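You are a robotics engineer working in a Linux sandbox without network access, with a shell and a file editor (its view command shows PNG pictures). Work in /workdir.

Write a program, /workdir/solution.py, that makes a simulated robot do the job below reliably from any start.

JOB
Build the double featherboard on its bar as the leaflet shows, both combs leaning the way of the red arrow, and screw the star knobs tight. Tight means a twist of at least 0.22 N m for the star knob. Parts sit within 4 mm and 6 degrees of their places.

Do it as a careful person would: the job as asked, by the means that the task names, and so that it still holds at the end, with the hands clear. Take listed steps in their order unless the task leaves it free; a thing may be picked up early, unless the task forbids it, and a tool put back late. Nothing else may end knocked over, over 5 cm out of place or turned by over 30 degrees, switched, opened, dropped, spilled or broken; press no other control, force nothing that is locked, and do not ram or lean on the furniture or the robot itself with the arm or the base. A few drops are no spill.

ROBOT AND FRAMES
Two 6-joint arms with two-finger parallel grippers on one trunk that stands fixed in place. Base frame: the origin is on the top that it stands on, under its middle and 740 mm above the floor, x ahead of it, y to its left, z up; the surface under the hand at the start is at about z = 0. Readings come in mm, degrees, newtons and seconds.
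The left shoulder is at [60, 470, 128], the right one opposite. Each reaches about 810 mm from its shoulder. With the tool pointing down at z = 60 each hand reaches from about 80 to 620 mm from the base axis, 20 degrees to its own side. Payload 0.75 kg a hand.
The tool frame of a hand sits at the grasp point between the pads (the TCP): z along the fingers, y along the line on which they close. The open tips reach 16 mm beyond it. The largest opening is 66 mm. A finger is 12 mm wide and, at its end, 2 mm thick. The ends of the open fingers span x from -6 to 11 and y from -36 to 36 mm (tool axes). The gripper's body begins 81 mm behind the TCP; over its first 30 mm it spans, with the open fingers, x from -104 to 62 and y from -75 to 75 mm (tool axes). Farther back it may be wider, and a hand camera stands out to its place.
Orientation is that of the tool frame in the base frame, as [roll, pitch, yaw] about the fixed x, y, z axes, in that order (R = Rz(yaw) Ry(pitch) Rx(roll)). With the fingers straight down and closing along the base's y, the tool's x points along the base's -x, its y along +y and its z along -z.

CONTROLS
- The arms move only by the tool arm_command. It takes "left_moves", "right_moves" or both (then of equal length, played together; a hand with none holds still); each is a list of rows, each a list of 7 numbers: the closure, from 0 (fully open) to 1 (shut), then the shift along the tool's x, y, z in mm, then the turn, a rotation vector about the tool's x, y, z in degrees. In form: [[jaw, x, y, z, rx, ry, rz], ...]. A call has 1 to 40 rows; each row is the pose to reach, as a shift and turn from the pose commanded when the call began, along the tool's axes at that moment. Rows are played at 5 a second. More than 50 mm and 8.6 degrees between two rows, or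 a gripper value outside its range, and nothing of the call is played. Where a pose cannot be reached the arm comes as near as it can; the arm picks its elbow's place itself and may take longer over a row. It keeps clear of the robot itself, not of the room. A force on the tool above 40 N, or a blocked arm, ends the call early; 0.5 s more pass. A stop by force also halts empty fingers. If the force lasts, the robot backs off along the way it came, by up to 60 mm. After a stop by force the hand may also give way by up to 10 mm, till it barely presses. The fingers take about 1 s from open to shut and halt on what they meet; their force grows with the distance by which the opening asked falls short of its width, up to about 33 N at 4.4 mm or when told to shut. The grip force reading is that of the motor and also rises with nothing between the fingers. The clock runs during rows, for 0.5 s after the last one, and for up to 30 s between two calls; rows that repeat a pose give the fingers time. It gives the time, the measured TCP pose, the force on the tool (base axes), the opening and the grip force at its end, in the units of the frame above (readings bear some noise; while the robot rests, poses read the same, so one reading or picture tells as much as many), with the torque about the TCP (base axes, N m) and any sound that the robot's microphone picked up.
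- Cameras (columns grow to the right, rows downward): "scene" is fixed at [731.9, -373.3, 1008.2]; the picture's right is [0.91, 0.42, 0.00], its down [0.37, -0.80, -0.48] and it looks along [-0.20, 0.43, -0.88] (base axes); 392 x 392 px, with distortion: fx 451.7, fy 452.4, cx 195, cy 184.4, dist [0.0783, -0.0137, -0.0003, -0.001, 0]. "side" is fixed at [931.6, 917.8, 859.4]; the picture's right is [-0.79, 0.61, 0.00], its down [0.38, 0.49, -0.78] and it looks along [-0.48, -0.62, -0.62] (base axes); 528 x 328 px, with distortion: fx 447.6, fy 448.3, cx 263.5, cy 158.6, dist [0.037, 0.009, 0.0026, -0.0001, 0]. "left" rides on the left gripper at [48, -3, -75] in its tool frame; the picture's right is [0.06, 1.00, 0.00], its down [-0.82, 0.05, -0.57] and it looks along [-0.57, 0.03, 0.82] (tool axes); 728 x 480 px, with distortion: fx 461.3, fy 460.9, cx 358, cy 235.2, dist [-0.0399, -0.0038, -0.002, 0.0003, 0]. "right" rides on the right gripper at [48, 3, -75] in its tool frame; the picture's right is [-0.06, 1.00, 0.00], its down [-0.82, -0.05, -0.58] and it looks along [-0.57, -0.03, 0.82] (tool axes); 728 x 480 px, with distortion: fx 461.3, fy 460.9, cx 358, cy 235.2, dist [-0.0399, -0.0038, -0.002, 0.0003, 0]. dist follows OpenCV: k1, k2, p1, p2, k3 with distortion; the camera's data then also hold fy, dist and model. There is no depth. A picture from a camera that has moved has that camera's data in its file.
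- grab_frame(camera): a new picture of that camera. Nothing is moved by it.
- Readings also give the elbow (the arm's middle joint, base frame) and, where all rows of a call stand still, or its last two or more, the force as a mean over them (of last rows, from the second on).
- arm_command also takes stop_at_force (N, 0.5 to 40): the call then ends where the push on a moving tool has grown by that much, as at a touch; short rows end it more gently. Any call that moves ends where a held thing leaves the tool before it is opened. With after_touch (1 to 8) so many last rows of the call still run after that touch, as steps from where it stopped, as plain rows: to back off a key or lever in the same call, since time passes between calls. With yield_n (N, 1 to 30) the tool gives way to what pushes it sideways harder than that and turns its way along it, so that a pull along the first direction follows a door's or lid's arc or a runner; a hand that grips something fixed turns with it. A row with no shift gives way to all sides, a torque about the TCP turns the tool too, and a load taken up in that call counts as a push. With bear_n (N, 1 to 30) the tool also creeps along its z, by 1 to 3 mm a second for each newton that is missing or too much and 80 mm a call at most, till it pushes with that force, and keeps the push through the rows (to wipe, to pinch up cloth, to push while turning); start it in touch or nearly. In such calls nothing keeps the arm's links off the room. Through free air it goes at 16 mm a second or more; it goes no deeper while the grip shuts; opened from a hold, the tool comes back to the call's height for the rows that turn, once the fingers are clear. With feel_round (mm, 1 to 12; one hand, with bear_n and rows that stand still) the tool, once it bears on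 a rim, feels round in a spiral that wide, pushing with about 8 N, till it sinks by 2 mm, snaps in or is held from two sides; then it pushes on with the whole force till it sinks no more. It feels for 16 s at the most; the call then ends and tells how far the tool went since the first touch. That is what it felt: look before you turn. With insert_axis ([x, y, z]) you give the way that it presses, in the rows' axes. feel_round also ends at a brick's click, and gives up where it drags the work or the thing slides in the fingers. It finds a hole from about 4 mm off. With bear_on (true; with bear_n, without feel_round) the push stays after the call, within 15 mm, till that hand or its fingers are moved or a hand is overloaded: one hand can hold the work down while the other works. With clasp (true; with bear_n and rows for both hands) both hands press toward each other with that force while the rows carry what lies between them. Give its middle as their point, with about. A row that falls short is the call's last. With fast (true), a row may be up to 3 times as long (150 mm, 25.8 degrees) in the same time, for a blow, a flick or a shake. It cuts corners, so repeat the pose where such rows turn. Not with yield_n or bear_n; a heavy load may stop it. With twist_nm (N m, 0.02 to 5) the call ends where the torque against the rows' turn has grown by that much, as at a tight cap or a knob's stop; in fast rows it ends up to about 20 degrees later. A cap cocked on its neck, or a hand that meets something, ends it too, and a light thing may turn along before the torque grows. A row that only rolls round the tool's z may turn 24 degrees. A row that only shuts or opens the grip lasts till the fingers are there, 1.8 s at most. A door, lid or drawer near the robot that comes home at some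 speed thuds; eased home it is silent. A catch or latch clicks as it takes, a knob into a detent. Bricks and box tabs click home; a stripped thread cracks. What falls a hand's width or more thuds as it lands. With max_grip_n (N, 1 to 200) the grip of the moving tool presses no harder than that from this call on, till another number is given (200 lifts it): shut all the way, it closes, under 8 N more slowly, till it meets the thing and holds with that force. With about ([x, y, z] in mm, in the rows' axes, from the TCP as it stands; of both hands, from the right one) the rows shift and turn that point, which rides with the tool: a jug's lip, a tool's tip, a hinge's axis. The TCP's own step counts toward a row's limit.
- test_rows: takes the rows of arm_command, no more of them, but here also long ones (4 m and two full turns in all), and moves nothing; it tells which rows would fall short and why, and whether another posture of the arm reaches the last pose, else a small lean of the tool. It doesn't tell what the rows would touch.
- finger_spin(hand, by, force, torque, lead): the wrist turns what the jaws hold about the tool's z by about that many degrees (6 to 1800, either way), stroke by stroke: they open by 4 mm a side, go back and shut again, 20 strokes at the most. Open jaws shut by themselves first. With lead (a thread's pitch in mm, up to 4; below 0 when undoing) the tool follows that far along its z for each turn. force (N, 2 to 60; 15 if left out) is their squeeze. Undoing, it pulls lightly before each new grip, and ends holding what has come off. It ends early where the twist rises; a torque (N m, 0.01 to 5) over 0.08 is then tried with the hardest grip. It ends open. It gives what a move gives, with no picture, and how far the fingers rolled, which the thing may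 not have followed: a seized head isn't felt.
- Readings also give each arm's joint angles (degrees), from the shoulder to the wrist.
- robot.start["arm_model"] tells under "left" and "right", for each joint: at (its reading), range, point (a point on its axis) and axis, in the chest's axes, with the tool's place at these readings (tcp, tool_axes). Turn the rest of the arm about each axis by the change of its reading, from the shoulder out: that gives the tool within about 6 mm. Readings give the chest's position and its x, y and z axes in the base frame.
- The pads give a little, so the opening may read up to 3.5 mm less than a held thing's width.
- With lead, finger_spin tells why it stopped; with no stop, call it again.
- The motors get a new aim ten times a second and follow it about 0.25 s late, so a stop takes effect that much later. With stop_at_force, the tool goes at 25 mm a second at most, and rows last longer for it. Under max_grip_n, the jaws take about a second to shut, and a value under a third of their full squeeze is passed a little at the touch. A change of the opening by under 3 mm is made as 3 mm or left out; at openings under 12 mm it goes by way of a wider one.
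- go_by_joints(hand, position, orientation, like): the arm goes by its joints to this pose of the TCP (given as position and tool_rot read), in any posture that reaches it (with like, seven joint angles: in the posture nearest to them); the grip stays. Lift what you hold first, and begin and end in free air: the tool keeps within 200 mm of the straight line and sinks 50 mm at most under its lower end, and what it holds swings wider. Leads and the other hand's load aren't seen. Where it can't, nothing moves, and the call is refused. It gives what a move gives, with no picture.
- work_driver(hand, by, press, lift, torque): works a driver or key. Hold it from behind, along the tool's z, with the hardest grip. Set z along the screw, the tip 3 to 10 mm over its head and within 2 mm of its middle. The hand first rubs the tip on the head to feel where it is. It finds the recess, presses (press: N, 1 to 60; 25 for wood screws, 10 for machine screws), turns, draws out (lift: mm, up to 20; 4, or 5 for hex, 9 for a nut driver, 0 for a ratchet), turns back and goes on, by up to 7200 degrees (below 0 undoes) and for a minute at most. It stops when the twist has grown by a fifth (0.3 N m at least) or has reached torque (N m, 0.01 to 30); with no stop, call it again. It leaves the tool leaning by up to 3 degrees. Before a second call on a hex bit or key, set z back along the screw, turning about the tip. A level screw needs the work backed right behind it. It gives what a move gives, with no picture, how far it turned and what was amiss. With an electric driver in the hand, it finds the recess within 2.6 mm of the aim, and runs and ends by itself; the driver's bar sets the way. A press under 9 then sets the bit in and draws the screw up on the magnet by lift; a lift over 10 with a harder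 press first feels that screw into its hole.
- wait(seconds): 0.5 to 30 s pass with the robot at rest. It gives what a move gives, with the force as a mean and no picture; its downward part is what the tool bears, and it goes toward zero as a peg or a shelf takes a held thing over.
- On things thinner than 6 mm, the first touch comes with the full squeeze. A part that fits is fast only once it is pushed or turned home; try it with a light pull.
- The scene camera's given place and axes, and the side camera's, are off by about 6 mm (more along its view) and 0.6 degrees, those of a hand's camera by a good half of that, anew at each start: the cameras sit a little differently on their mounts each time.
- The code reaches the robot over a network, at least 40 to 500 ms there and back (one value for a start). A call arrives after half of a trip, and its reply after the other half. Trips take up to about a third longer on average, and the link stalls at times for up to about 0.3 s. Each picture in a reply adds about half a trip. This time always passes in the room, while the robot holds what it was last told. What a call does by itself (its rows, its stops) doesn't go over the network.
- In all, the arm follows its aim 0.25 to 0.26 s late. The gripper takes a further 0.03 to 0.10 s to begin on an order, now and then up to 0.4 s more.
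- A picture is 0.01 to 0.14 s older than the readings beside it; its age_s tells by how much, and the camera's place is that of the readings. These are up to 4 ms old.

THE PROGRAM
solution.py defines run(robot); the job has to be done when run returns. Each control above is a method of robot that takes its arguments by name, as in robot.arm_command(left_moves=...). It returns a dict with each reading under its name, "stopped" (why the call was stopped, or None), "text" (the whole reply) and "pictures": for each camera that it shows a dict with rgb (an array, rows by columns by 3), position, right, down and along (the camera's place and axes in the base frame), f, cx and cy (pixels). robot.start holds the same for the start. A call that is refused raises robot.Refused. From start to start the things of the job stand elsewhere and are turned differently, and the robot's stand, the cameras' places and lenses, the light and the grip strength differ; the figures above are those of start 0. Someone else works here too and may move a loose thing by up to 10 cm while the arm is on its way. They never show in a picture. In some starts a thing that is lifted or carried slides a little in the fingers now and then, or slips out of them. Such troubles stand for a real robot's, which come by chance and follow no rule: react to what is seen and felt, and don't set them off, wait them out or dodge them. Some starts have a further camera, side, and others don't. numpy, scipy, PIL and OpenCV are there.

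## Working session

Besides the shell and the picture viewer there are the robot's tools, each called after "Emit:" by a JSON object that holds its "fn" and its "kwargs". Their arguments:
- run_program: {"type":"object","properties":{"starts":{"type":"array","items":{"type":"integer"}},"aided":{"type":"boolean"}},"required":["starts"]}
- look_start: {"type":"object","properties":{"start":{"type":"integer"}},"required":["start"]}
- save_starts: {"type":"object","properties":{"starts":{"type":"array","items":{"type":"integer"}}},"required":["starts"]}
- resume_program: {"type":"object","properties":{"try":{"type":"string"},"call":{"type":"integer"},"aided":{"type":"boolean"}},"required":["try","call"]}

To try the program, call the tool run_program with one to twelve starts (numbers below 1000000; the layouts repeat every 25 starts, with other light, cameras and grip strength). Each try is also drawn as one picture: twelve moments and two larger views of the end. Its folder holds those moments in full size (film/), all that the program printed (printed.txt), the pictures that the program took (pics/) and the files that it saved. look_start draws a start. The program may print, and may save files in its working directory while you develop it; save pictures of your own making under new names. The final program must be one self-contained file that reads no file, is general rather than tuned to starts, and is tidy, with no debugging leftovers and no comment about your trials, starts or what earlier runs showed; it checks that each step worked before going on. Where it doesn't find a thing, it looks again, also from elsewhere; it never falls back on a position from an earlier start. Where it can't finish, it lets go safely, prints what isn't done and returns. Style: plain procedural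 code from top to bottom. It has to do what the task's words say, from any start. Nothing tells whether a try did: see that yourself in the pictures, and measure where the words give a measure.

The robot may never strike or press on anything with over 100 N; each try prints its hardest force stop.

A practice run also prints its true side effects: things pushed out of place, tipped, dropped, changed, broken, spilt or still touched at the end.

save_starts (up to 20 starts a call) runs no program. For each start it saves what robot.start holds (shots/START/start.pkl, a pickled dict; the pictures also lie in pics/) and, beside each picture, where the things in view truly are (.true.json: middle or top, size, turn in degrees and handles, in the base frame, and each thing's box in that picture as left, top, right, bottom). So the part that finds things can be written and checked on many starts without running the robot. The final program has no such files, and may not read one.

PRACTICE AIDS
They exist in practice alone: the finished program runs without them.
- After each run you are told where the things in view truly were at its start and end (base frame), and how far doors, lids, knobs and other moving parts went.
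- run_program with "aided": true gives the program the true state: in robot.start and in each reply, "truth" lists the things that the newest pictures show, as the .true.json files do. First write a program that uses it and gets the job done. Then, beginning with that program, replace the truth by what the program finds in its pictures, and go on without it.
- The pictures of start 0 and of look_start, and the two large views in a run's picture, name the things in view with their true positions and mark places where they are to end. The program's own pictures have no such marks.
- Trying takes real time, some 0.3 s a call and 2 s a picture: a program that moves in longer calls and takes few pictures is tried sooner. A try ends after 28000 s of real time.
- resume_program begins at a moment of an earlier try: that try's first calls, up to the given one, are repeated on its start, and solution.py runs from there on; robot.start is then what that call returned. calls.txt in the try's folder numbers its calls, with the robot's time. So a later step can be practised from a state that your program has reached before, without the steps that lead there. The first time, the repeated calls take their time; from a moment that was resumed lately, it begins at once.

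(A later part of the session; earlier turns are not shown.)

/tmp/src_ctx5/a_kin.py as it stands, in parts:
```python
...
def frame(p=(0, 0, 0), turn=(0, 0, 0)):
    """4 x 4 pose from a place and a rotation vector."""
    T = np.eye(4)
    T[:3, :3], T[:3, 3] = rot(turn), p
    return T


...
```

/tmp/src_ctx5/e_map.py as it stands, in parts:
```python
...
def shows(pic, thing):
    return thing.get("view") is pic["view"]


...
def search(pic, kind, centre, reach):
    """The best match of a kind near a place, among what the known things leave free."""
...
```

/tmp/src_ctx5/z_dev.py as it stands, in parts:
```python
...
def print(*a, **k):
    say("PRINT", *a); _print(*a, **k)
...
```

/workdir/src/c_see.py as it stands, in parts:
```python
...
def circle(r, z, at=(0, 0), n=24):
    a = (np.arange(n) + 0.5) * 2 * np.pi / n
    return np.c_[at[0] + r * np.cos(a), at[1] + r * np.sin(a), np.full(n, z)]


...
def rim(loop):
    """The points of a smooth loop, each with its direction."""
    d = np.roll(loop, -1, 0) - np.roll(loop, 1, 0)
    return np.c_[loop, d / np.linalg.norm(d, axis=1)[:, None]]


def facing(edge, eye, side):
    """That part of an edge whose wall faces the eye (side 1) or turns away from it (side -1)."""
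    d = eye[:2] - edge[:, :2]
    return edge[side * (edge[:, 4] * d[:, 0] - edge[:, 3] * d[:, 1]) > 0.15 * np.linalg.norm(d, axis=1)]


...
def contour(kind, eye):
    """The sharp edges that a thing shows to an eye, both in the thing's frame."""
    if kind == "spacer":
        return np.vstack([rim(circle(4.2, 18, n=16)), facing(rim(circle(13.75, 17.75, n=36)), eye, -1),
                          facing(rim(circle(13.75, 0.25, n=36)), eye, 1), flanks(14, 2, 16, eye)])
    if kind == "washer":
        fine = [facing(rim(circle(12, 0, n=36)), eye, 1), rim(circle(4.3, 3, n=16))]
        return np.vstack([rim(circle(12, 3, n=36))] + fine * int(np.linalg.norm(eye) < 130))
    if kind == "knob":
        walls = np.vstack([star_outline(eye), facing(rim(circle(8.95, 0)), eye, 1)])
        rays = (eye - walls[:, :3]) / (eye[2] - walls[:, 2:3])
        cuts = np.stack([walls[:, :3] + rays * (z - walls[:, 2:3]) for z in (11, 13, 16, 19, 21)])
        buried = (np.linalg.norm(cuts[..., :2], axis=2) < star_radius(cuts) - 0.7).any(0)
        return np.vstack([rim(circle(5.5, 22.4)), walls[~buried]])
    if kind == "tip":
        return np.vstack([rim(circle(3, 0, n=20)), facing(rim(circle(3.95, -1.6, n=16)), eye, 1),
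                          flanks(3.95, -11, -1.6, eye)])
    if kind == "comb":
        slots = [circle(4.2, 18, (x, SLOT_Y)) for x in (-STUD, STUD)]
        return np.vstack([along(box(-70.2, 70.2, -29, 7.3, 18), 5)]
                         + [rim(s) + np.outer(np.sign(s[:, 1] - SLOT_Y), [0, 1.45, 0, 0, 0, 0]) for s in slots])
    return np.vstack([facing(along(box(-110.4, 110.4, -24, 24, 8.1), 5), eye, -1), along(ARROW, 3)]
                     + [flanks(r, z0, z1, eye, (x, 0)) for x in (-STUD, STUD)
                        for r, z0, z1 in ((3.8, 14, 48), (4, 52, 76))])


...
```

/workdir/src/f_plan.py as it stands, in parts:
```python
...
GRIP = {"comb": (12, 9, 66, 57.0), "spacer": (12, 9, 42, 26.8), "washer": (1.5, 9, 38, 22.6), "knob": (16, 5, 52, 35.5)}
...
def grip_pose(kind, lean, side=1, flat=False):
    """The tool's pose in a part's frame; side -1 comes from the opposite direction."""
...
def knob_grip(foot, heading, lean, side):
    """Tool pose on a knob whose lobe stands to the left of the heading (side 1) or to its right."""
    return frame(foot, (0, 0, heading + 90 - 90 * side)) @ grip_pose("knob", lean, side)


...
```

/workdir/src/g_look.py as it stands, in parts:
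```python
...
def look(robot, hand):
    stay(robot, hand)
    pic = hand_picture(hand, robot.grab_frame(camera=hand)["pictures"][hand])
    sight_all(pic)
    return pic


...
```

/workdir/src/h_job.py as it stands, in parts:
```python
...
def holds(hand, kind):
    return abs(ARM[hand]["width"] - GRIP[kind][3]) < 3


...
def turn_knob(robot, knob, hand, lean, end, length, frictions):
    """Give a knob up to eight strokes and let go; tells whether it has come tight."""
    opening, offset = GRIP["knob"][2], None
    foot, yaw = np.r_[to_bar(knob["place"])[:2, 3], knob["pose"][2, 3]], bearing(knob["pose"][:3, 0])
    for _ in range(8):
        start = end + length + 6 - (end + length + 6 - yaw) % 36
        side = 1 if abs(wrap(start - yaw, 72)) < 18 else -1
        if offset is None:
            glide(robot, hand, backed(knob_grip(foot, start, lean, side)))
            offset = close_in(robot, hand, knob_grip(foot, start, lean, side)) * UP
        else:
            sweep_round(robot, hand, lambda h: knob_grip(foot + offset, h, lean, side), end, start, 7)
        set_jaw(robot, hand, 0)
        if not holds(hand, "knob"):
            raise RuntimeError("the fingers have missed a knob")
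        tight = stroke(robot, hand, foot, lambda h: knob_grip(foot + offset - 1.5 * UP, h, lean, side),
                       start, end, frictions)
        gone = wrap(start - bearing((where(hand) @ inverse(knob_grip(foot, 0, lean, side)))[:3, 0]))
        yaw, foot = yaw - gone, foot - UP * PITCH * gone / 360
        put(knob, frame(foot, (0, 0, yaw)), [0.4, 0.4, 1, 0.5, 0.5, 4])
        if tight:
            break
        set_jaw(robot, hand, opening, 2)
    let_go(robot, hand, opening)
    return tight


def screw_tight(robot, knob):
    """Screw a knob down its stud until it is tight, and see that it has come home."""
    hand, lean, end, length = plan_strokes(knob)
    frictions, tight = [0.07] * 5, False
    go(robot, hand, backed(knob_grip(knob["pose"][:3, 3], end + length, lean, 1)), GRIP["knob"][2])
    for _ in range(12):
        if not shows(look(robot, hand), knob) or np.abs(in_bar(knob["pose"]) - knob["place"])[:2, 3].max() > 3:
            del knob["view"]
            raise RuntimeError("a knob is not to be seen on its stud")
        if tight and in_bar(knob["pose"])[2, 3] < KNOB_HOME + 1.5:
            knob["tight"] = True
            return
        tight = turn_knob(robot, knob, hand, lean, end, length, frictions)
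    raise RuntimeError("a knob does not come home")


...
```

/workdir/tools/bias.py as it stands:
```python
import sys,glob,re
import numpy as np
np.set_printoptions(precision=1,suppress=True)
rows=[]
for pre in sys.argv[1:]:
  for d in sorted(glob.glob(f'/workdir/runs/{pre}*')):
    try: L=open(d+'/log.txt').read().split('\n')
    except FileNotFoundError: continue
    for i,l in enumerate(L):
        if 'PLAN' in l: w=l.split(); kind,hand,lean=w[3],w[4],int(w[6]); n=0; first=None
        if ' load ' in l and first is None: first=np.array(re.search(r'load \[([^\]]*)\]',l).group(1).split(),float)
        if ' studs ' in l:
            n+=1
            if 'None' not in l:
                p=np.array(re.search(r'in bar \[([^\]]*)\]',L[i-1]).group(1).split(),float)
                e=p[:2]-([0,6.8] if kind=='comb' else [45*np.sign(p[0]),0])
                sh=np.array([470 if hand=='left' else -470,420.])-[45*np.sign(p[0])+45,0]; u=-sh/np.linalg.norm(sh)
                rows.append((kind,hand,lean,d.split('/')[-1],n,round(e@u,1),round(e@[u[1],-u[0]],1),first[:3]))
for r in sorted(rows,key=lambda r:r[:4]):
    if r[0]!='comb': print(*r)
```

```bash
cd /workdir; for r in 1 17 19; do awk '/PLAN washer/{n++} /PLAN knob/{exit} n>=2' runs/032_start$r/log.txt | grep -E "PLAN|studs|tip|down|FITTED|  load" | cut -c8-250; echo; done; python3 tools/bias.py 032 2>&1 | tail -30
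```

```text
#294 PLAN washer right lean 35 cost 2.85 at [ 582.08 -214.25   19.05] to [-45.    0.   74.5] 
#315   load [-1.32  0.68  1.03 -0.86  0.01  0.  ] ['f0.98'] 1 f0.98 w 22.8 in bar [-261.57  -74.14   33.07] tilt [-1.17  0.01] truth [581.0, -215.0, 42.0] yaw 90.0 tilt 1 z [40.0, 44.0]
#319   load [-0.12  0.04  0.08 -0.01  0.03  0.  ] ['f0.95'] 1 f0.95 w 22.8 in bar [-43.     1.12 112.66] tilt [0.24 0.01] truth [506.0, 3.0, 122.0] yaw 105.0 tilt 0 z [120.0, 123.0]
#324   load [-0.01  0.01  0.06  0.04 -0.08  0.  ] ['f0.97'] 1 f0.97 w 22.8 in bar [-46.16  -1.23  96.92] tilt [ 0.18 -0.42] truth [509.0, 0.0, 106.0] yaw 105.0 tilt 0 z [104.0, 107.0]
#324   tip [ 0.1  -0.08  0.  ] 2 f0.90
#333   studs None [ 0.3 -0.5  6.6] [0.2 0.3 3.6] [ 0.9 -0.4  1.1] [ 1.9 -1.3  1.2] [ 1.9 -1.2  1.2] [ 0.3 -0.3  1.3] [-0.5 -1.3  1. ] [3.  2.6 4.5]
#339   load [-0.07  0.02  0.05  0.06  1.14  0.  ] ['f0.96'] 1 f0.96 w 22.8 in bar [-45.37   0.26  96.03] tilt [-0.88  0.96] truth [507.0, 0.0, 105.0] yaw 105.0 tilt 1 z [103.0, 107.0]
#339   tip [-0.05 -0.08  0.  ] 2 f0.81
#349   load [ 0.02 -0.02 -0.02 -0.11  0.15  0.  ] ['f0.98'] 1 f0.98 w 22.8 in bar [-45.5    3.14  75.21] tilt [ 0.07 -0.14] truth [504.0, 0.0, 84.0] yaw 106.0 tilt 0 z [83.0, 86.0]
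#349   studs [-1.65 -2.5  -0.41] [0.2 0.1 5.4] [0.5 0.  5.4] [ 0.9 -0.   1.8] [ 2.2 -1.2  0.8] [ 2.  -0.8  0.8] [-0.5  3.2 -4.8] [ 1.8  1.3 -0.8]
#350   down [-0.38  3.25  0.61] [3.5 2.4 0. ]
#355 FITTED washer [-45.14  -0.04  63.96] -44.86 truth [505.0, 0.0, 74.0] yaw 99.0 tilt 0 z [73.0, 76.0]

#360 PLAN washer right lean 35 cost 2.77 at [ 581.73 -215.73   19.22] to [-45.   -0.   74.5] 
#381   load [-0.82  0.67  1.11  0.24  0.17 -0.  ] ['f0.97'] 1 f0.97 w 22.9 in bar [-261.66  -73.27   32.31] tilt [-0.    0.51] truth [580.0, -215.0, 42.0] yaw 90.0 tilt 0 z [40.0, 43.0]
#385   load [-0.23  0.03  0.16  0.03 -0.23 -0.  ] ['f0.92'] 1 f0.92 w 22.9 in bar [-44.14  -0.07 114.3 ] tilt [ 0.44 -0.62] truth [507.0, 2.0, 123.0] yaw 105.0 tilt 1 z [122.0, 125.0]
#390   load [ 0.04  0.02 -0.05  0.    0.11 -0.  ] ['f0.94'] 1 f0.94 w 22.9 in bar [-43.88   1.14  95.58] tilt [ 0.34 -0.28] truth [505.0, 2.0, 105.0] yaw 105.0 tilt 1 z [103.0, 106.0]
#390   tip [-0.02  0.17  0.  ] 2 f0.86
#399   studs None [-1.   0.2  4.1] [-2.1  0.6  0.7] [-0.2 -1.7  0.8] [ 1.1 -2.6  0.8] [ 1.5 -2.3  0.9] [ 0.5 -0.1  0.9] [ 0.4 -1.3  0.6] [1.1 1.3 4.4]
#405   load [-0.03  0.04  0.05  0.02  0.36 -0.  ] ['f0.94'] 1 f0.94 w 22.9 in bar [-45.76  -1.91  96.85] tilt [-0.01 -0.37] truth [508.0, 0.0, 106.0] yaw 105.0 tilt 0 z [104.0, 108.0]
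#405   tip [-0.31  0.04  0.  ] 2 f0.83
#414   studs None [-0.5 -1.8  6.9] [-0.8 -0.8  2.6] [-0.2 -0.5  0.6] [ 1.2 -1.7  0.9] [ 1.4 -1.6  0.9] [ 0.9 -0.7  0.8] [ 0.5 -0.6  0.9] [3.4 3.3 5.7]
#420   load [-0.04  0.02  0.02 -0.03  0.33 -0.  ] ['f0.94'] 1 f0.94 w 22.9 in bar [-42.29   0.29  97.16] tilt [ 0.  -0.2] truth [506.0, 3.0, 106.0] yaw 105.0 tilt 0 z [105.0, 108.0]
#420   tip [-0.33  0.12  0.  ] 2 f0.85
#429   studs None [ 0.7 -0.4  5.7] [-1.2 -1.1  2.1] [-1.  -2.3  0.7] [ 0.2 -3.2  0.5] [ 0.3 -2.9  0.5] [-0.  -1.6  0.8] [-0.3 -0.9  0.6] [3.4 3.  5.4]
#435   load [-0.09  0.04  0.06  0.1   1.33 -0.  ] ['f0.94'] 1 f0.94 w 22.9 in bar [-47.31  -0.43  97.86] tilt [-1.06  0.77] truth [507.0, -2.0, 107.0] yaw 105.0 tilt 1 z [105.0, 109.0]
#435   tip [-0.44  0.27  0.  ] 50 f0.74
#445   load [-0.04 -0.01  0.   -0.05  0.12 -0.  ] ['f0.94'] 1 f0.94 w 22.9 in bar [-46.11   2.76  75.15] tilt [ 0.08 -0.19] truth [504.0, -1.0, 84.0] yaw 105.0 tilt 0 z [83.0, 86.0]
#445   studs [-2.3  -1.4   0.61] [-0.8 -1.1  6.8] [-0.2  0.   4.4] [0.4 0.  3.2] [ 1.4 -0.4  0.9] [ 1.6 -0.5  0.9] [ 0.9  2.6 -4.9] [ 2.4  1.  -1.5]
#446   down [-1.18  1.95  1.18] [-0.7 -1.3 -1. ]
#451 FITTED washer [-45.37   0.05  63.91] -44.96 truth [505.0, -1.0, 74.0] yaw 105.0 tilt 0 z [73.0, 76.0]

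#296 PLAN washer right lean 35 cost 2.69 at [ 586.42 -215.31   19.14] to [-45.    0.   74.5] 
#317   load [-0.35  0.01  0.78 -0.21  0.19 -0.  ] ['f0.94'] 1 f0.94 w 22.9 in bar [-261.15  -73.23   32.91] tilt [-0.3   0.24] truth [578.0, -216.0, 43.0] yaw 90.0 tilt 0 z [41.0, 44.0]
#321   load [-0.14 -0.03  0.1  -0.2  -0.2  -0.  ] ['f0.93'] 1 f0.93 w 22.9 in bar [-44.22   0.83 115.59] tilt [ 0.18 -0.84] truth [505.0, 1.0, 125.0] yaw 105.0 tilt 1 z [123.0, 127.0]
#326   load [-0.05 -0.    0.02  0.12  0.05 -0.  ] ['f0.94'] 1 f0.94 w 22.9 in bar [-44.67  -0.67  97.38] tilt [ 0.56 -0.24] truth [506.0, 1.0, 106.0] yaw 105.0 tilt 1 z [105.0, 108.0]
#326   tip [-0.49  0.29 -0.  ] 50 f0.80
#335   studs None [-0.5 -0.5  6.9] [-1.2 -1.1  3.3] [-1.  -1.4  0.7] [ 0.4 -2.3  0.6] [ 0.5 -2.3  0.5] [-0.1 -0.6  0.8] [ 1.2 -0.6  0.4] [3.4 1.2 6.1]
#341   load [-0.08  0.    0.02  0.04  0.49 -0.  ] ['f0.94'] 1 f0.94 w 22.9 in bar [-44.66  -0.3   97.51] tilt [-0.1   0.23] truth [506.0, 0.0, 107.0] yaw 105.0 tilt 0 z [105.0, 108.0]
#341   tip [-0.26 -0.05  0.  ] 50 f0.74
#351   load [-0.01  0.01  0.07  0.05 -0.21 -0.  ] ['f0.87'] 1 f0.87 w 22.9 in bar [-45.69   1.68  73.6 ] tilt [ 0.62 -0.49] truth [504.0, 0.0, 83.0] yaw 105.0 tilt 0 z [81.0, 84.0]
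#351   studs [-3.18 -1.51 -3.16] [-0.7 -0.6  6.4] [-0.9 -0.3  3.1] [ 0.2 -0.8  0.8] [ 0.9 -1.9  0.8] [ 1.1 -1.8  0.8] [-0.7  1.8 -6.5] [2.9 1.5 0.2]
#352   down [-0.63  2.96  0.3 ] [ 0.4  0.4 -1. ]
#357 FITTED washer [-45.37   0.06  63.51] -45.08 truth [505.0, -1.0, 74.0] yaw 92.0 tilt 0 z [73.0, 76.0]

spacer right 35 032_start16 2 0.0 0.3 [-0.6  1.4 -0.2]
spacer right 35 032_start17 2 -0.2 0.0 [-0.2  0.6  0.7]
spacer right 35 032_start18 1 -1.8 -2.7 [ 1.  -1.   0.2]
spacer right 35 032_start19 1 0.3 -0.0 [1.  0.  0.3]
spacer right 35 032_start21 1 0.9 0.0 [ 0.9 -1.5  1.1]
spacer right 35 032_start22 1 0.1 -0.4 [ 1.2 -0.2  0.6]
washer left 25 032_start1 1 -0.1 1.2 [-0.5  0.9  1.3]
washer left 25 032_start12 1 0.3 -0.5 [-0.2  0.2  0.6]
washer left 25 032_start16 1 -2.7 0.5 [-0.   0.3 -0.2]
washer left 25 032_start17 1 0.3 -0.0 [-0.7  0.8  0.8]
washer left 25 032_start18 1 -0.8 0.1 [-0.4 -0.7  0.6]
washer left 25 032_start19 1 -0.9 -0.1 [-1.1  0.4  1. ]
washer left 25 032_start20 1 0.3 -0.7 [-0.1  0.8  0.3]
washer left 25 032_start21 1 -0.2 0.0 [-0.4 -0.5  1.1]
washer left 25 032_start22 1 -0.4 0.7 [-0.2  0.3  0.8]
washer left 25 032_start23 1 -0.1 -0.5 [-0.4 -0.7  0.4]
washer left 25 032_start24 1 -2.0 1.0 [-0.  -1.1  0.4]
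washer left 25 032_start3 1 -0.9 -0.4 [-0.6  0.1  0.5]
washer right 30 032_start23 1 -0.9 1.0 [-0.2 -0.5 -0.1]
washer right 30 032_start24 1 -0.1 0.1 [ 1.  -1.3 -0.3]
washer right 30 032_start3 1 -1.0 -0.4 [-0.6  1.1 -0.1]
washer right 35 032_start1 2 -2.5 -2.0 [-1.3  0.7  1. ]
washer right 35 032_start12 1 -1.3 0.7 [-1.3  1.1  0.6]
washer right 35 032_start16 1 -1.2 1.1 [-0.8  1.3  0.2]
washer right 35 032_start17 4 -2.7 -1.3 [-0.8  0.7  1.1]
washer right 35 032_start18 1 0.2 -0.8 [ 0.4 -1.2  0.2]
washer right 35 032_start19 2 -1.6 -0.8 [-0.3  0.   0.8]
washer right 35 032_start20 1 -0.5 -0.6 [-0.6  1.   1.3]
washer right 35 032_start21 1 -0.5 0.0 [ 0.1 -1.3  1.1]
washer right 35 032_start22 1 0.2 -0.5 [ 0.2 -0.2  1. ]
```

```bash
cd /workdir; cat tools/bias.py; cat > /tmp/t5.py <<'EOF'
import re,glob,numpy as np,sys,collections
np.set_printoptions(precision=2,suppress=True)
for pre in sys.argv[1:]:
    D=collections.defaultdict(list);Z=collections.defaultdict(list)
    for f in glob.glob(f'/workdir/runs/{pre}*/log.txt'):
        first=False
        for l in open(f):
            m=re.search(r'PLAN (\w+) (\w+) lean (\d+)',l)
            if m: kind=m[1]; first=True
            m=re.search(r'  load \[(.*?)\]',l)
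            if m and first: D[kind].append(np.array(m[1].split(),float)[[0,2]]); first=False
            if '  studs' in l:
                t=[np.array(a.split(),float) for a in re.findall(r'\[(.*?)\]',l)][:-1]
                if 'None' not in l: t=t[1:]
                if len(t)>5 and t[4][2]>-2: Z[kind].append(t[4][2])
    for k in D: print(pre,k,len(D[k]),np.median(D[k],0),np.std(D[k],0),'contact z',len(Z[k]),np.round(np.median(Z[k]),2),np.round(np.std(Z[k]),2))
EOF
python3 /tmp/t5.py 031 032
```

```text
import sys,glob,re
import numpy as np
np.set_printoptions(precision=1,suppress=True)
rows=[]
for pre in sys.argv[1:]:
  for d in sorted(glob.glob(f'/workdir/runs/{pre}*')):
    try: L=open(d+'/log.txt').read().split('\n')
    except FileNotFoundError: continue
    for i,l in enumerate(L):
        if 'PLAN' in l: w=l.split(); kind,hand,lean=w[3],w[4],int(w[6]); n=0; first=None
        if ' load ' in l and first is None: first=np.array(re.search(r'load \[([^\]]*)\]',l).group(1).split(),float)
        if ' studs ' in l:
            n+=1
            if 'None' not in l:
                p=np.array(re.search(r'in bar \[([^\]]*)\]',L[i-1]).group(1).split(),float)
                e=p[:2]-([0,6.8] if kind=='comb' else [45*np.sign(p[0]),0])
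                sh=np.array([470 if hand=='left' else -470,420.])-[45*np.sign(p[0])+45,0]; u=-sh/np.linalg.norm(sh)
                rows.append((kind,hand,lean,d.split('/')[-1],n,round(e@u,1),round(e@[u[1],-u[0]],1),first[:3]))
for r in sorted(rows,key=lambda r:r[:4]):
    if r[0]!='comb': print(*r)
031 comb 31 [0.56 0.57] [0.89 0.41] contact z 13 -0.3 0.58
031 spacer 24 [0.34 0.51] [0.64 0.49] contact z 5 -0.9 0.27
031 washer 24 [-0.17  0.43] [1.24 0.42] contact z 17 0.0 3.9
031 knob 20 [0.07 0.78] [1.44 0.63] contact z 7 0.1 0.53
032 comb 32 [0.23 0.52] [1.05 0.53] contact z 9 0.3 0.42
032 spacer 24 [0.69 0.3 ] [0.74 0.5 ] contact z 6 -0.55 0.4
032 washer 24 [-0.38  0.56] [0.52 0.47] contact z 16 0.5 0.57
032 knob 24 [0.17 0.63] [0.89 0.61] contact z 6 -0.4 0.61
```

```bash
cd /workdir; for f in runs/031* runs/032*; do grep -q STOPPED $f/log.txt && { echo $f; awk '/PLAN/{p=$0} /  load/{l=$0} /  shut/{s=$0} /STOPPED/{print p; print s; print l; print; f=1} /visited/&&f{print; f=0}' $f/log.txt | cut -c1-200 | sed 's/the held thing left.*//; s/\[\[.*//'; }; done
```

```text
runs/031_start6
 225.2 #81 PLAN comb right lean 25 cost 4.57 at [ 448.   -352.34    9.21] to [-0.   6.8  9.6] 
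 248.3 #96   shut 57.2 32.5 [0.5 1.6 2.7]
 251.3 #99   load [ 0.07  0.11  1.07  0.42  0.13 -0.58] ['f0.86'] 1 f0.86 w 57.2 in bar [-351.3    10.95   25.04] tilt [ 0.46 -0.22] truth [446.0, -356.0, 42.0] yaw -60.0 tilt 0 z [32.0, 51.0]
 253.9 #101 STOPPED stopped in row 1 (right hand): 
 349.1 #126   visited False [448.69  -2.24  18.54] truth [369.0, 291.0, 18.0] yaw -73.0 tilt 0 z [9.0, 27.0] 
runs/031_start7
 498.1 #213 PLAN comb right lean 10 cost 11.91 at [ 435.98 -255.08    9.24] to [-219.57   27.8     0.19] stop
 526.2 #228   shut 57.4 20.7 [-0.9 -0.2  5.6]
 529.8 #231   load [-0.3   0.3   0.78  0.22  0.03  0.09] ['f0.83'] 1 f0.83 w 57.4 in bar [-302.5    68.54   24.74] tilt [0.1  0.27] truth [437.0, -257.0, 41.0] yaw -14.0 tilt 1 z [32.0, 51.0]
 533.6 #232 STOPPED stopped in row 11 (right hand): 
 643.3 #257   visited False [495.53  46.    54.51] truth [499.0, 46.0, 28.0] yaw 90.0 tilt 0 z [19.0, 37.0] 
runs/031_start8
 204.0 #71 PLAN comb left lean 25 cost 4.92 at [434.18 336.5    9.11] to [-0.   6.8  9.6] 
 250.2 #90   shut 57.0 32.3 [-1.5 -0.3  4.3]

 252.0 #91 STOPPED stopped in row 5 (left hand): 
 353.6 #116   visited False [500.02  43.69  18.46] truth [440.0, -138.0, 18.0] yaw -82.0 tilt 0 z [9.0, 27.0] 
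runs/031_start9
 192.4 #72 PLAN comb right lean 40 cost 8.07 at [ 423.79 -181.35    9.14] to [-0.   6.8  9.6] 
 218.8 #88   shut 57.3 22.1 [-1.4 -1.   1.6]

 220.6 #89 STOPPED stopped in row 5 (right hand): 
 327.3 #116   visited False [496.64  48.03  18.47] truth [443.0, 272.0, 18.0] yaw -48.0 tilt 0 z [9.0, 27.0] 
runs/032_start12
 456.5 #208 PLAN comb right lean 5 cost 11.23 at [ 375.22 -183.79    9.08] to [-216.62   75.09    0.34] stop
 483.1 #223   shut 57.2 33.4 [1.7 0.7 6.4]
 486.3 #226   load [0.45 1.15 0.47 0.51 0.12 0.18] ['f0.85'] 1 f0.85 w 57.2 in bar [-285.07   88.46   22.67] tilt [-0.63 -0.21] truth [366.0, -190.0, 40.0] yaw -94.0 tilt 1 z [30.0, 50.0]
 489.6 #227 STOPPED stopped in row 10 (right hand): 
 600.0 #254   visited False [455.24  98.93  54.41] truth [448.0, 95.0, 28.0] yaw 90.0 tilt 0 z [19.0, 37.0] 
runs/032_start20
 425.5 #210 PLAN comb right lean 15 cost 11.87 at [ 362.62 -222.71    9.15] to [-258.55   32.29    0.07] stop
 453.2 #227   shut 57.1 32.4 [-0.6  0.   6.3]
 456.0 #230   load [-0.25  1.08  1.16  0.52 -0.24  0.2 ] ['f0.84'] 1 f0.84 w 57.1 in bar [-320.42   99.26   25.59] tilt [0.31 0.38] truth [357.0, -225.0, 42.0] yaw 33.0 tilt 0 z [33.0, 52.0]
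 461.9 #231 STOPPED stopped in row 25 (right hand): 
 565.1 #256   visited False [452.39  96.36  54.46] truth [447.0, 95.0, 28.0] yaw 90.0 tilt 0 z [19.0, 37.0] 
runs/032_start21
 194.9 #71 PLAN comb left lean 25 cost 4.68 at [462.53 334.04   9.16] to [0.  6.8 9.6] 
 237.2 #89   shut 57.3 28.1 [-0.8 -0.3  3.6]
 240.3 #92   load [ 0.29  0.45  0.93  0.69 -0.04 -0.33] ['f0.86'] 1 f0.86 w 57.3 in bar [285.8   39.38  23.92] tilt [0.48 1.16] truth [467.0, 330.0, 41.0] yaw 98.0 tilt 1 z [31.0, 51.0]
 242.3 #93 STOPPED stopped in row 3 (left hand): 
 338.8 #118   visited False [495.29  48.64  18.49] truth [444.0, -150.0, 18.0] yaw 90.0 tilt 0 z [9.0, 27.0] 
runs/032_start22
 462.4 #241 PLAN comb left lean 15 cost 9.19 at [445.02 367.37   9.06] to [224.07  33.21  -0.01] stop
 500.6 #259   shut 57.1 32.6 [ 0.1 -0.8  6.7]
 503.7 #262   load [-0.53  0.37  0.88  0.35 -0.21  0.32] ['f0.86'] 1 f0.86 w 57.1 in bar [324.7   64.46  24.3 ] tilt [0.24 0.02] truth [442.0, 368.0, 42.0] yaw -7.0 tilt 0 z [32.0, 51.0]
 507.4 #263 STOPPED stopped in row 14 (left hand): 
 594.8 #286   visited False [500.15  43.94  54.51] truth [499.0, 45.0, 28.0] yaw 90.0 tilt 0 z [19.0, 37.0] 
runs/032_start24
 397.8 #209 PLAN comb right lean 5 cost 11.75 at [ 379.76 -201.46    9.12] to [-220.61   36.29    0.08] stop
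 421.8 #225   shut 57.1 33.0 [ 0.9 -0.5  7. ]
 385.7 #202   load [ 0.02  0.01 -0.02  0.16 -0.03 -0.  ] ['f0.84'] 1 f0.84 w 26.7 in bar [-44.72   1.64  71.59] tilt [ 0.43 -0.02] truth [452.0, 50.0, 90.0] yaw 130.0 tilt 1 z [80.0, 99.0]
 423.8 #226 STOPPED stopped in row 6 (right hand): 
 524.4 #251   visited False [442.66  89.73  54.51] truth [450.0, 95.0, 28.0] yaw 90.0 tilt 0 z [19.0, 37.0] 
```

```bash
cd /workdir; grep -h TEXT runs/031*/log.txt runs/032*/log.txt | sed 's/^ *[0-9.]* #[0-9]* //' | sed 's/[0-9.]\+/N/g' | sort | uniq -c | sort -rn | head; python3 - <<'EOF'
def sub(f,a,b):
    s=open('src/'+f).read(); assert s.count(a)==1,(f,a,s.count(a)); open('src/'+f,'w').write(s.replace(a,b))
sub('c_see.py','''        fine = [facing(rim(circle(12, 0, n=36)), eye, 1), rim(circle(4.3, 3, n=16))]
        return np.vstack([rim(circle(12, 3, n=36))] + fine * int(np.linalg.norm(eye) < 130))''','''        fine = [facing(rim(circle(12.13, 0, n=36)), eye, 1), rim(circle(4.3, 3, n=16))]
        return np.vstack([rim(circle(12.13, 3, n=36))] + fine * int(np.linalg.norm(eye) < 130))''')
sub('f_plan.py','''    return frame(foot, (0, 0, heading + 90 - 90 * side)) @ grip_pose("knob", lean, side)''',
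'''    return frame(foot, (0, 0, heading)) @ frame((1.2, 0, 0), (0, 0, 90 - 90 * side)) @ grip_pose("knob", lean, side)''')
sub('h_job.py','''    opening, offset = GRIP["knob"][2], None
''','''    opening, offset, tight = GRIP["knob"][2], None, False
''')
sub('h_job.py','''        if not holds(hand, "knob"):
            raise RuntimeError("the fingers have missed a knob")
''','''        if not holds(hand, "knob"):
            break
''')
sub('h_job.py','''    for _ in range(12):
        if not shows(look(robot, hand), knob)''','''    for _ in range(20):
        if not shows(look(robot, hand), knob)''')
EOF
tools/mk.sh
```

```text
      1 TEXT heard: thud, thud, thud
1589 solution.py
```

Emit:
{"fn": "run_program", "kwargs": {"starts": [100,101,102,103,104,105,106,107,108,109,110,111], "aided": true}}

```text
start 100: the program ran to its end; ended at 1589 s after 896 calls; force stops 0; side effects: none; picture: runs/033_start100/film.png
truly, at the start (base frame, mm): ash featherboard middle [372.0, -232.0, 18.0], turned 2.0 degrees; ash featherboard middle [445.0, 324.0, 18.0], turned -75.0 degrees; walnut spacer middle [500.0, -175.0, 18.0], turned 175.0 degrees; thick brass washer middle [530.0, -215.0, 21.0], turned 90.0 degrees; walnut spacer middle [525.0, 230.0, 18.0], turned 90.0 degrees; thick brass washer middle [530.0, 305.0, 21.0], turned 90.0 degrees; star knob middle [583.0, 146.0, 20.0], turned 35.0 degrees; star knob middle [640.0, 219.0, 20.0], turned 154.0 degrees; featherboard leaflet middle [185.0, 130.0, 133.0], turned 88.0 degrees; mitre slot bar middle [455.0, 45.0, 49.0], turned 90.0 degrees; featherboard kit board middle [500.0, 45.0, 12.0], turned 90.0 degrees
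truly, at the end (base frame, mm): ash featherboard middle [448.0, 44.0, 63.0], turned 90.0 degrees; ash featherboard middle [449.0, 44.0, 27.0], turned 90.0 degrees; walnut spacer middle [456.0, -1.0, 45.0], turned -172.0 degrees; thick brass washer middle [456.0, -1.0, 74.0], turned 105.0 degrees; walnut spacer middle [456.0, 89.0, 45.0], turned 73.0 degrees; thick brass washer middle [456.0, 89.0, 74.0], turned 60.0 degrees; star knob middle [457.0, 89.0, 86.0], turned -21.0 degrees; star knob middle [455.0, 0.0, 86.0], turned 88.0 degrees
The featherboard is built and both knobs are tight.

start 101: the program ran to its end; ended at 1793 s after 955 calls; force stops 0; side effects: none; picture: runs/033_start101/film.png
truly, at the start (base frame, mm): ash featherboard middle [456.0, -215.0, 18.0], turned 79.0 degrees; ash featherboard middle [419.0, 342.0, 18.0], turned -114.0 degrees; walnut spacer middle [537.0, -209.0, 18.0], turned 75.0 degrees; thick brass washer middle [580.0, -215.0, 21.0], turned 90.0 degrees; walnut spacer middle [523.0, 286.0, 18.0], turned -174.0 degrees; thick brass washer middle [580.0, 305.0, 21.0], turned 90.0 degrees; star knob middle [640.0, 53.0, 20.0], turned 93.0 degrees; star knob middle [639.0, 167.0, 20.0], turned -44.0 degrees; featherboard leaflet middle [209.0, -16.0, 133.0], turned 95.0 degrees; mitre slot bar middle [505.0, 45.0, 49.0], turned 90.0 degrees; featherboard kit board middle [550.0, 45.0, 12.0], turned 90.0 degrees
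truly, at the end (base frame, mm): ash featherboard middle [498.0, 46.0, 63.0], turned 91.0 degrees; ash featherboard middle [500.0, 45.0, 27.0], turned 90.0 degrees; walnut spacer middle [506.0, 0.0, 45.0], turned 90.0 degrees; thick brass washer middle [505.0, 0.0, 74.0], turned 77.0 degrees; walnut spacer middle [506.0, 89.0, 45.0], turned -177.0 degrees; thick brass washer middle [505.0, 90.0, 74.0], turned 61.0 degrees; star knob middle [506.0, 1.0, 86.0], turned 51.0 degrees; star knob middle [506.0, 88.0, 86.0], turned -94.0 degrees
Trouble: the left arm was stopped: stopped in row 3 (left hand): the held thing left the tool; the commanded pose is now the measured one
The featherboard is built and both knobs are tight.

start 102: the program ran to its end; ended at 1885 s after 966 calls; force stops 0; side effects: none; picture: runs/033_start102/film.png
truly, at the start (base frame, mm): ash featherboard middle [448.0, -197.0, 18.0], turned -111.0 degrees; ash featherboard middle [361.0, 404.0, 18.0], turned 37.0 degrees; walnut spacer middle [545.0, -86.0, 18.0], turned 10.0 degrees; thick brass washer middle [530.0, -165.0, 21.0], turned 90.0 degrees; walnut spacer middle [481.0, 343.0, 18.0], turned -97.0 degrees; thick brass washer middle [530.0, 355.0, 21.0], turned 90.0 degrees; star knob middle [635.0, -9.0, 20.0], turned -15.0 degrees; star knob middle [590.0, 401.0, 20.0], turned -49.0 degrees; featherboard leaflet middle [174.0, 70.0, 133.0], turned 92.0 degrees; mitre slot bar middle [455.0, 95.0, 49.0], turned 90.0 degrees; featherboard kit board middle [500.0, 95.0, 12.0], turned 90.0 degrees
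truly, at the end (base frame, mm): ash featherboard middle [448.0, 95.0, 63.0], turned 90.0 degrees; ash featherboard middle [449.0, 95.0, 27.0], turned 90.0 degrees; walnut spacer middle [455.0, 49.0, 45.0], turned 25.0 degrees; thick brass washer middle [456.0, 50.0, 74.0], turned 119.0 degrees; walnut spacer middle [455.0, 139.0, 45.0], turned -127.0 degrees; thick brass washer middle [456.0, 139.0, 74.0], turned 61.0 degrees; star knob middle [457.0, 49.0, 86.0], turned -22.0 degrees; star knob middle [455.0, 138.0, 86.0], turned -131.0 degrees
The featherboard is built and both knobs are tight.

start 103: the program ran to its end; ended at 1716 s after 977 calls; force stops 0; side effects: none; picture: runs/033_start103/film.png
truly, at the start (base frame, mm): ash featherboard middle [450.0, -261.0, 18.0], turned -75.0 degrees; ash featherboard middle [415.0, 318.0, 18.0], turned -163.0 degrees; walnut spacer middle [527.0, -138.0, 18.0], turned -71.0 degrees; thick brass washer middle [580.0, -215.0, 21.0], turned 90.0 degrees; walnut spacer middle [575.0, 230.0, 18.0], turned 90.0 degrees; thick brass washer middle [580.0, 305.0, 21.0], turned 90.0 degrees; star knob middle [562.0, -295.0, 20.0], turned -68.0 degrees; star knob middle [635.0, 154.0, 20.0], turned 166.0 degrees; featherboard leaflet middle [201.0, 60.0, 133.0], turned 94.0 degrees; mitre slot bar middle [505.0, 45.0, 49.0], turned 90.0 degrees; featherboard kit board middle [550.0, 45.0, 12.0], turned 90.0 degrees
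truly, at the end (base frame, mm): ash featherboard middle [498.0, 45.0, 63.0], turned 91.0 degrees; ash featherboard middle [500.0, 45.0, 27.0], turned 90.0 degrees; walnut spacer middle [505.0, -1.0, 45.0], turned -59.0 degrees; thick brass washer middle [504.0, 0.0, 74.0], turned 104.0 degrees; walnut spacer middle [505.0, 89.0, 45.0], turned 75.0 degrees; thick brass washer middle [506.0, 89.0, 74.0], turned 49.0 degrees; star knob middle [505.0, -2.0, 86.0], turned -77.0 degrees; star knob middle [505.0, 91.0, 86.0], turned 120.0 degrees
Trouble: the right arm was stopped: stopped in row 5 (right hand): the held thing left the tool; the commanded pose is now the measured one
The featherboard is built and both knobs are tight.

start 104: the program ran to its end; ended at 1501 s after 908 calls; force stops 0; side effects: none; picture: runs/033_start104/film.png
truly, at the start (base frame, mm): ash featherboard middle [372.0, -214.0, 18.0], turned 82.0 degrees; ash featherboard middle [361.0, 390.0, 18.0], turned 43.0 degrees; walnut spacer middle [510.0, -121.0, 18.0], turned -103.0 degrees; thick brass washer middle [530.0, -165.0, 21.0], turned 90.0 degrees; walnut spacer middle [484.0, 307.0, 18.0], turned -9.0 degrees; thick brass washer middle [530.0, 355.0, 21.0], turned 90.0 degrees; star knob middle [458.0, -251.0, 20.0], turned 65.0 degrees; star knob middle [601.0, 163.0, 20.0], turned -142.0 degrees; featherboard leaflet middle [189.0, 87.0, 133.0], turned 85.0 degrees; mitre slot bar middle [455.0, 95.0, 49.0], turned 90.0 degrees; featherboard kit board middle [500.0, 95.0, 12.0], turned 90.0 degrees
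truly, at the end (base frame, mm): ash featherboard middle [448.0, 93.0, 63.0], turned 90.0 degrees; ash featherboard middle [449.0, 93.0, 27.0], turned 90.0 degrees; walnut spacer middle [456.0, 49.0, 45.0], turned -88.0 degrees; thick brass washer middle [456.0, 48.0, 74.0], turned 119.0 degrees; walnut spacer middle [456.0, 138.0, 45.0], turned -37.0 degrees; thick brass washer middle [456.0, 138.0, 74.0], turned 66.0 degrees; star knob middle [457.0, 48.0, 86.0], turned -37.0 degrees; star knob middle [455.0, 139.0, 86.0], turned 158.0 degrees
The featherboard is built and both knobs are tight.

start 105: the program ran to its end; ended at 1768 s after 961 calls; force stops 0; side effects: none; picture: runs/033_start105/film.png
truly, at the start (base frame, mm): ash featherboard middle [428.0, -242.0, 18.0], turned 15.0 degrees; ash featherboard middle [426.0, 271.0, 18.0], turned -53.0 degrees; walnut spacer middle [536.0, -140.0, 18.0], turned -41.0 degrees; thick brass washer middle [580.0, -215.0, 21.0], turned 90.0 degrees; walnut spacer middle [528.0, 267.0, 18.0], turned 149.0 degrees; thick brass washer middle [580.0, 305.0, 21.0], turned 90.0 degrees; star knob middle [608.0, -286.0, 20.0], turned 82.0 degrees; star knob middle [651.0, -24.0, 20.0], turned -13.0 degrees; featherboard leaflet middle [227.0, 154.0, 133.0], turned 96.0 degrees; mitre slot bar middle [505.0, 45.0, 49.0], turned 90.0 degrees; featherboard kit board middle [550.0, 45.0, 12.0], turned 90.0 degrees
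truly, at the end (base frame, mm): ash featherboard middle [500.0, 45.0, 63.0], turned 90.0 degrees; ash featherboard middle [500.0, 45.0, 27.0], turned 90.0 degrees; walnut spacer middle [505.0, 0.0, 45.0], turned -26.0 degrees; thick brass washer middle [506.0, 0.0, 74.0], turned 105.0 degrees; walnut spacer middle [505.0, 90.0, 45.0], turned 135.0 degrees; thick brass washer middle [506.0, 90.0, 74.0], turned 59.0 degrees; star knob middle [506.0, 1.0, 86.0], turned 57.0 degrees; star knob middle [506.0, 89.0, 86.0], turned -34.0 degrees
The featherboard is built and both knobs are tight.

start 106: the program ran to its end; ended at 1511 s after 877 calls; force stops 0; side effects: none; picture: runs/033_start106/film.png
truly, at the start (base frame, mm): ash featherboard middle [420.0, -302.0, 18.0], turned -60.0 degrees; ash featherboard middle [369.0, 291.0, 18.0], turned -73.0 degrees; walnut spacer middle [558.0, -313.0, 18.0], turned -18.0 degrees; thick brass washer middle [530.0, -265.0, 21.0], turned 90.0 degrees; walnut spacer middle [483.0, 292.0, 18.0], turned 99.0 degrees; thick brass washer middle [530.0, 255.0, 21.0], turned 90.0 degrees; star knob middle [638.0, -289.0, 20.0], turned -38.0 degrees; star knob middle [557.0, 152.0, 20.0], turned -21.0 degrees; mitre slot bar middle [455.0, -5.0, 49.0], turned 90.0 degrees; featherboard leaflet middle [186.0, -99.0, 133.0], turned 95.0 degrees; featherboard kit board middle [500.0, -5.0, 12.0], turned 90.0 degrees
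truly, at the end (base frame, mm): ash featherboard middle [448.0, -4.0, 27.0], turned 90.0 degrees; ash featherboard middle [449.0, -4.0, 63.0], turned 90.0 degrees; walnut spacer middle [455.0, -50.0, 45.0], turned 13.0 degrees; thick brass washer middle [455.0, -49.0, 74.0], turned 115.0 degrees; walnut spacer middle [456.0, 40.0, 45.0], turned 85.0 degrees; thick brass washer middle [455.0, 40.0, 74.0], turned 77.0 degrees; star knob middle [456.0, -51.0, 86.0], turned -40.0 degrees; star knob middle [456.0, 39.0, 86.0], turned -53.0 degrees
The featherboard is built and both knobs are tight.

start 107: the program ran to its end; ended at 1576 s after 960 calls; force stops 0; side effects: none; picture: runs/033_start107/film.png
truly, at the start (base frame, mm): ash featherboard middle [438.0, -255.0, 18.0], turned -14.0 degrees; ash featherboard middle [476.0, 359.0, 18.0], turned 7.0 degrees; walnut spacer middle [441.0, -145.0, 18.0], turned -31.0 degrees; thick brass washer middle [580.0, -215.0, 21.0], turned 90.0 degrees; walnut spacer middle [599.0, 258.0, 18.0], turned -91.0 degrees; thick brass washer middle [580.0, 305.0, 21.0], turned 90.0 degrees; star knob middle [651.0, 50.0, 20.0], turned 166.0 degrees; star knob middle [622.0, 351.0, 20.0], turned 173.0 degrees; featherboard leaflet middle [210.0, -15.0, 133.0], turned 100.0 degrees; mitre slot bar middle [505.0, 45.0, 49.0], turned 90.0 degrees; featherboard kit board middle [550.0, 45.0, 12.0], turned 90.0 degrees
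truly, at the end (base frame, mm): ash featherboard middle [500.0, 46.0, 63.0], turned 90.0 degrees; ash featherboard middle [499.0, 46.0, 27.0], turned 90.0 degrees; walnut spacer middle [506.0, 0.0, 45.0], turned -31.0 degrees; thick brass washer middle [506.0, 0.0, 74.0], turned 104.0 degrees; walnut spacer middle [505.0, 90.0, 45.0], turned -121.0 degrees; thick brass washer middle [506.0, 90.0, 74.0], turned 77.0 degrees; star knob middle [504.0, 0.0, 86.0], turned 156.0 degrees; star knob middle [505.0, 91.0, 86.0], turned 128.0 degrees
The featherboard is built and both knobs are tight.

start 108: the program ran to its end; ended at 1766 s after 1012 calls; force stops 0; side effects: none; picture: runs/033_start108/film.png
truly, at the start (base frame, mm): ash featherboard middle [440.0, -138.0, 18.0], turned -82.0 degrees; ash featherboard middle [433.0, 337.0, 18.0], turned -177.0 degrees; walnut spacer middle [567.0, -272.0, 18.0], turned 83.0 degrees; thick brass washer middle [580.0, -215.0, 21.0], turned 90.0 degrees; walnut spacer middle [436.0, 231.0, 18.0], turned 26.0 degrees; thick brass washer middle [580.0, 305.0, 21.0], turned 90.0 degrees; star knob middle [703.0, -229.0, 20.0], turned 167.0 degrees; star knob middle [713.0, 94.0, 20.0], turned -14.0 degrees; featherboard leaflet middle [248.0, -19.0, 133.0], turned 85.0 degrees; mitre slot bar middle [505.0, 45.0, 49.0], turned 90.0 degrees; featherboard kit board middle [550.0, 45.0, 12.0], turned 90.0 degrees
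truly, at the end (base frame, mm): ash featherboard middle [497.0, 46.0, 63.0], turned 89.0 degrees; ash featherboard middle [500.0, 46.0, 27.0], turned 90.0 degrees; walnut spacer middle [505.0, 1.0, 45.0], turned 93.0 degrees; thick brass washer middle [505.0, 1.0, 74.0], turned 80.0 degrees; walnut spacer middle [506.0, 91.0, 45.0], turned 11.0 degrees; thick brass washer middle [506.0, 90.0, 74.0], turned 63.0 degrees; star knob middle [504.0, 1.0, 86.0], turned 159.0 degrees; star knob middle [505.0, 89.0, 86.0], turned -113.0 degrees
The featherboard is built and both knobs are tight.

start 109: the program ran to its end; ended at 1572 s after 876 calls; force stops 0; side effects: none; picture: runs/033_start109/film.png
truly, at the start (base frame, mm): ash featherboard middle [425.0, -183.0, 18.0], turned 80.0 degrees; ash featherboard middle [443.0, 272.0, 18.0], turned -48.0 degrees; walnut spacer middle [513.0, -265.0, 18.0], turned 81.0 degrees; thick brass washer middle [580.0, -215.0, 21.0], turned 90.0 degrees; walnut spacer middle [560.0, 347.0, 18.0], turned -4.0 degrees; thick brass washer middle [580.0, 305.0, 21.0], turned 90.0 degrees; star knob middle [670.0, 163.0, 20.0], turned 116.0 degrees; star knob middle [636.0, -7.0, 20.0], turned 156.0 degrees; featherboard leaflet middle [216.0, -22.0, 133.0], turned 85.0 degrees; mitre slot bar middle [505.0, 45.0, 49.0], turned 90.0 degrees; featherboard kit board middle [550.0, 45.0, 12.0], turned 90.0 degrees
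truly, at the end (base frame, mm): ash featherboard middle [500.0, 46.0, 27.0], turned 89.0 degrees; ash featherboard middle [499.0, 46.0, 63.0], turned 92.0 degrees; walnut spacer middle [506.0, 0.0, 45.0], turned 95.0 degrees; thick brass washer middle [506.0, 0.0, 74.0], turned 115.0 degrees; walnut spacer middle [506.0, 90.0, 45.0], turned -33.0 degrees; thick brass washer middle [506.0, 91.0, 74.0], turned 58.0 degrees; star knob middle [506.0, 91.0, 86.0], turned 49.0 degrees; star knob middle [504.0, 1.0, 86.0], turned 140.0 degrees
The featherboard is built and both knobs are tight.

start 110: the program ran to its end; ended at 1873 s after 944 calls; force stops 0; side effects: none; picture: runs/033_start110/film.png
truly, at the start (base frame, mm): ash featherboard middle [409.0, -226.0, 18.0], turned -69.0 degrees; ash featherboard middle [467.0, 232.0, 18.0], turned 92.0 degrees; walnut spacer middle [535.0, -265.0, 18.0], turned -102.0 degrees; thick brass washer middle [580.0, -215.0, 21.0], turned 90.0 degrees; walnut spacer middle [531.0, 285.0, 18.0], turned -73.0 degrees; thick brass washer middle [580.0, 305.0, 21.0], turned 90.0 degrees; star knob middle [671.0, 8.0, 20.0], turned 129.0 degrees; star knob middle [677.0, -60.0, 20.0], turned 56.0 degrees; featherboard leaflet middle [217.0, 113.0, 133.0], turned 77.0 degrees; mitre slot bar middle [505.0, 45.0, 49.0], turned 90.0 degrees; featherboard kit board middle [550.0, 45.0, 12.0], turned 90.0 degrees
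truly, at the end (base frame, mm): ash featherboard middle [500.0, 45.0, 27.0], turned 90.0 degrees; ash featherboard middle [498.0, 45.0, 63.0], turned 90.0 degrees; walnut spacer middle [506.0, 0.0, 45.0], turned -90.0 degrees; thick brass washer middle [506.0, 0.0, 74.0], turned 103.0 degrees; walnut spacer middle [506.0, 89.0, 45.0], turned -72.0 degrees; thick brass washer middle [506.0, 90.0, 74.0], turned 60.0 degrees; star knob middle [505.0, 91.0, 86.0], turned 88.0 degrees; star knob middle [506.0, 0.0, 86.0], turned 29.0 degrees
The featherboard is built and both knobs are tight.

start 111: the program ran to its end; ended at 1499 s after 908 calls; force stops 0; side effects: none; picture: runs/033_start111/film.png
truly, at the start (base frame, mm): ash featherboard middle [463.0, -241.0, 18.0], turned 71.0 degrees; ash featherboard middle [437.0, 328.0, 18.0], turned -151.0 degrees; walnut spacer middle [602.0, -276.0, 18.0], turned -52.0 degrees; thick brass washer middle [580.0, -215.0, 21.0], turned 90.0 degrees; walnut spacer middle [580.0, 256.0, 18.0], turned 50.0 degrees; thick brass washer middle [580.0, 305.0, 21.0], turned 90.0 degrees; star knob middle [705.0, 139.0, 20.0], turned -39.0 degrees; star knob middle [681.0, 307.0, 20.0], turned -98.0 degrees; featherboard leaflet middle [214.0, 4.0, 133.0], turned 85.0 degrees; mitre slot bar middle [505.0, 45.0, 49.0], turned 90.0 degrees; featherboard kit board middle [550.0, 45.0, 12.0], turned 90.0 degrees
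truly, at the end (base frame, mm): ash featherboard middle [500.0, 46.0, 63.0], turned 90.0 degrees; ash featherboard middle [499.0, 45.0, 27.0], turned 91.0 degrees; walnut spacer middle [505.0, -1.0, 45.0], turned -22.0 degrees; thick brass washer middle [505.0, 0.0, 74.0], turned 90.0 degrees; walnut spacer middle [505.0, 89.0, 45.0], turned 34.0 degrees; thick brass washer middle [506.0, 89.0, 74.0], turned 61.0 degrees; star knob middle [505.0, -2.0, 86.0], turned -93.0 degrees; star knob middle [504.0, 89.0, 86.0], turned -166.0 degrees
The featherboard is built and both knobs are tight.
```

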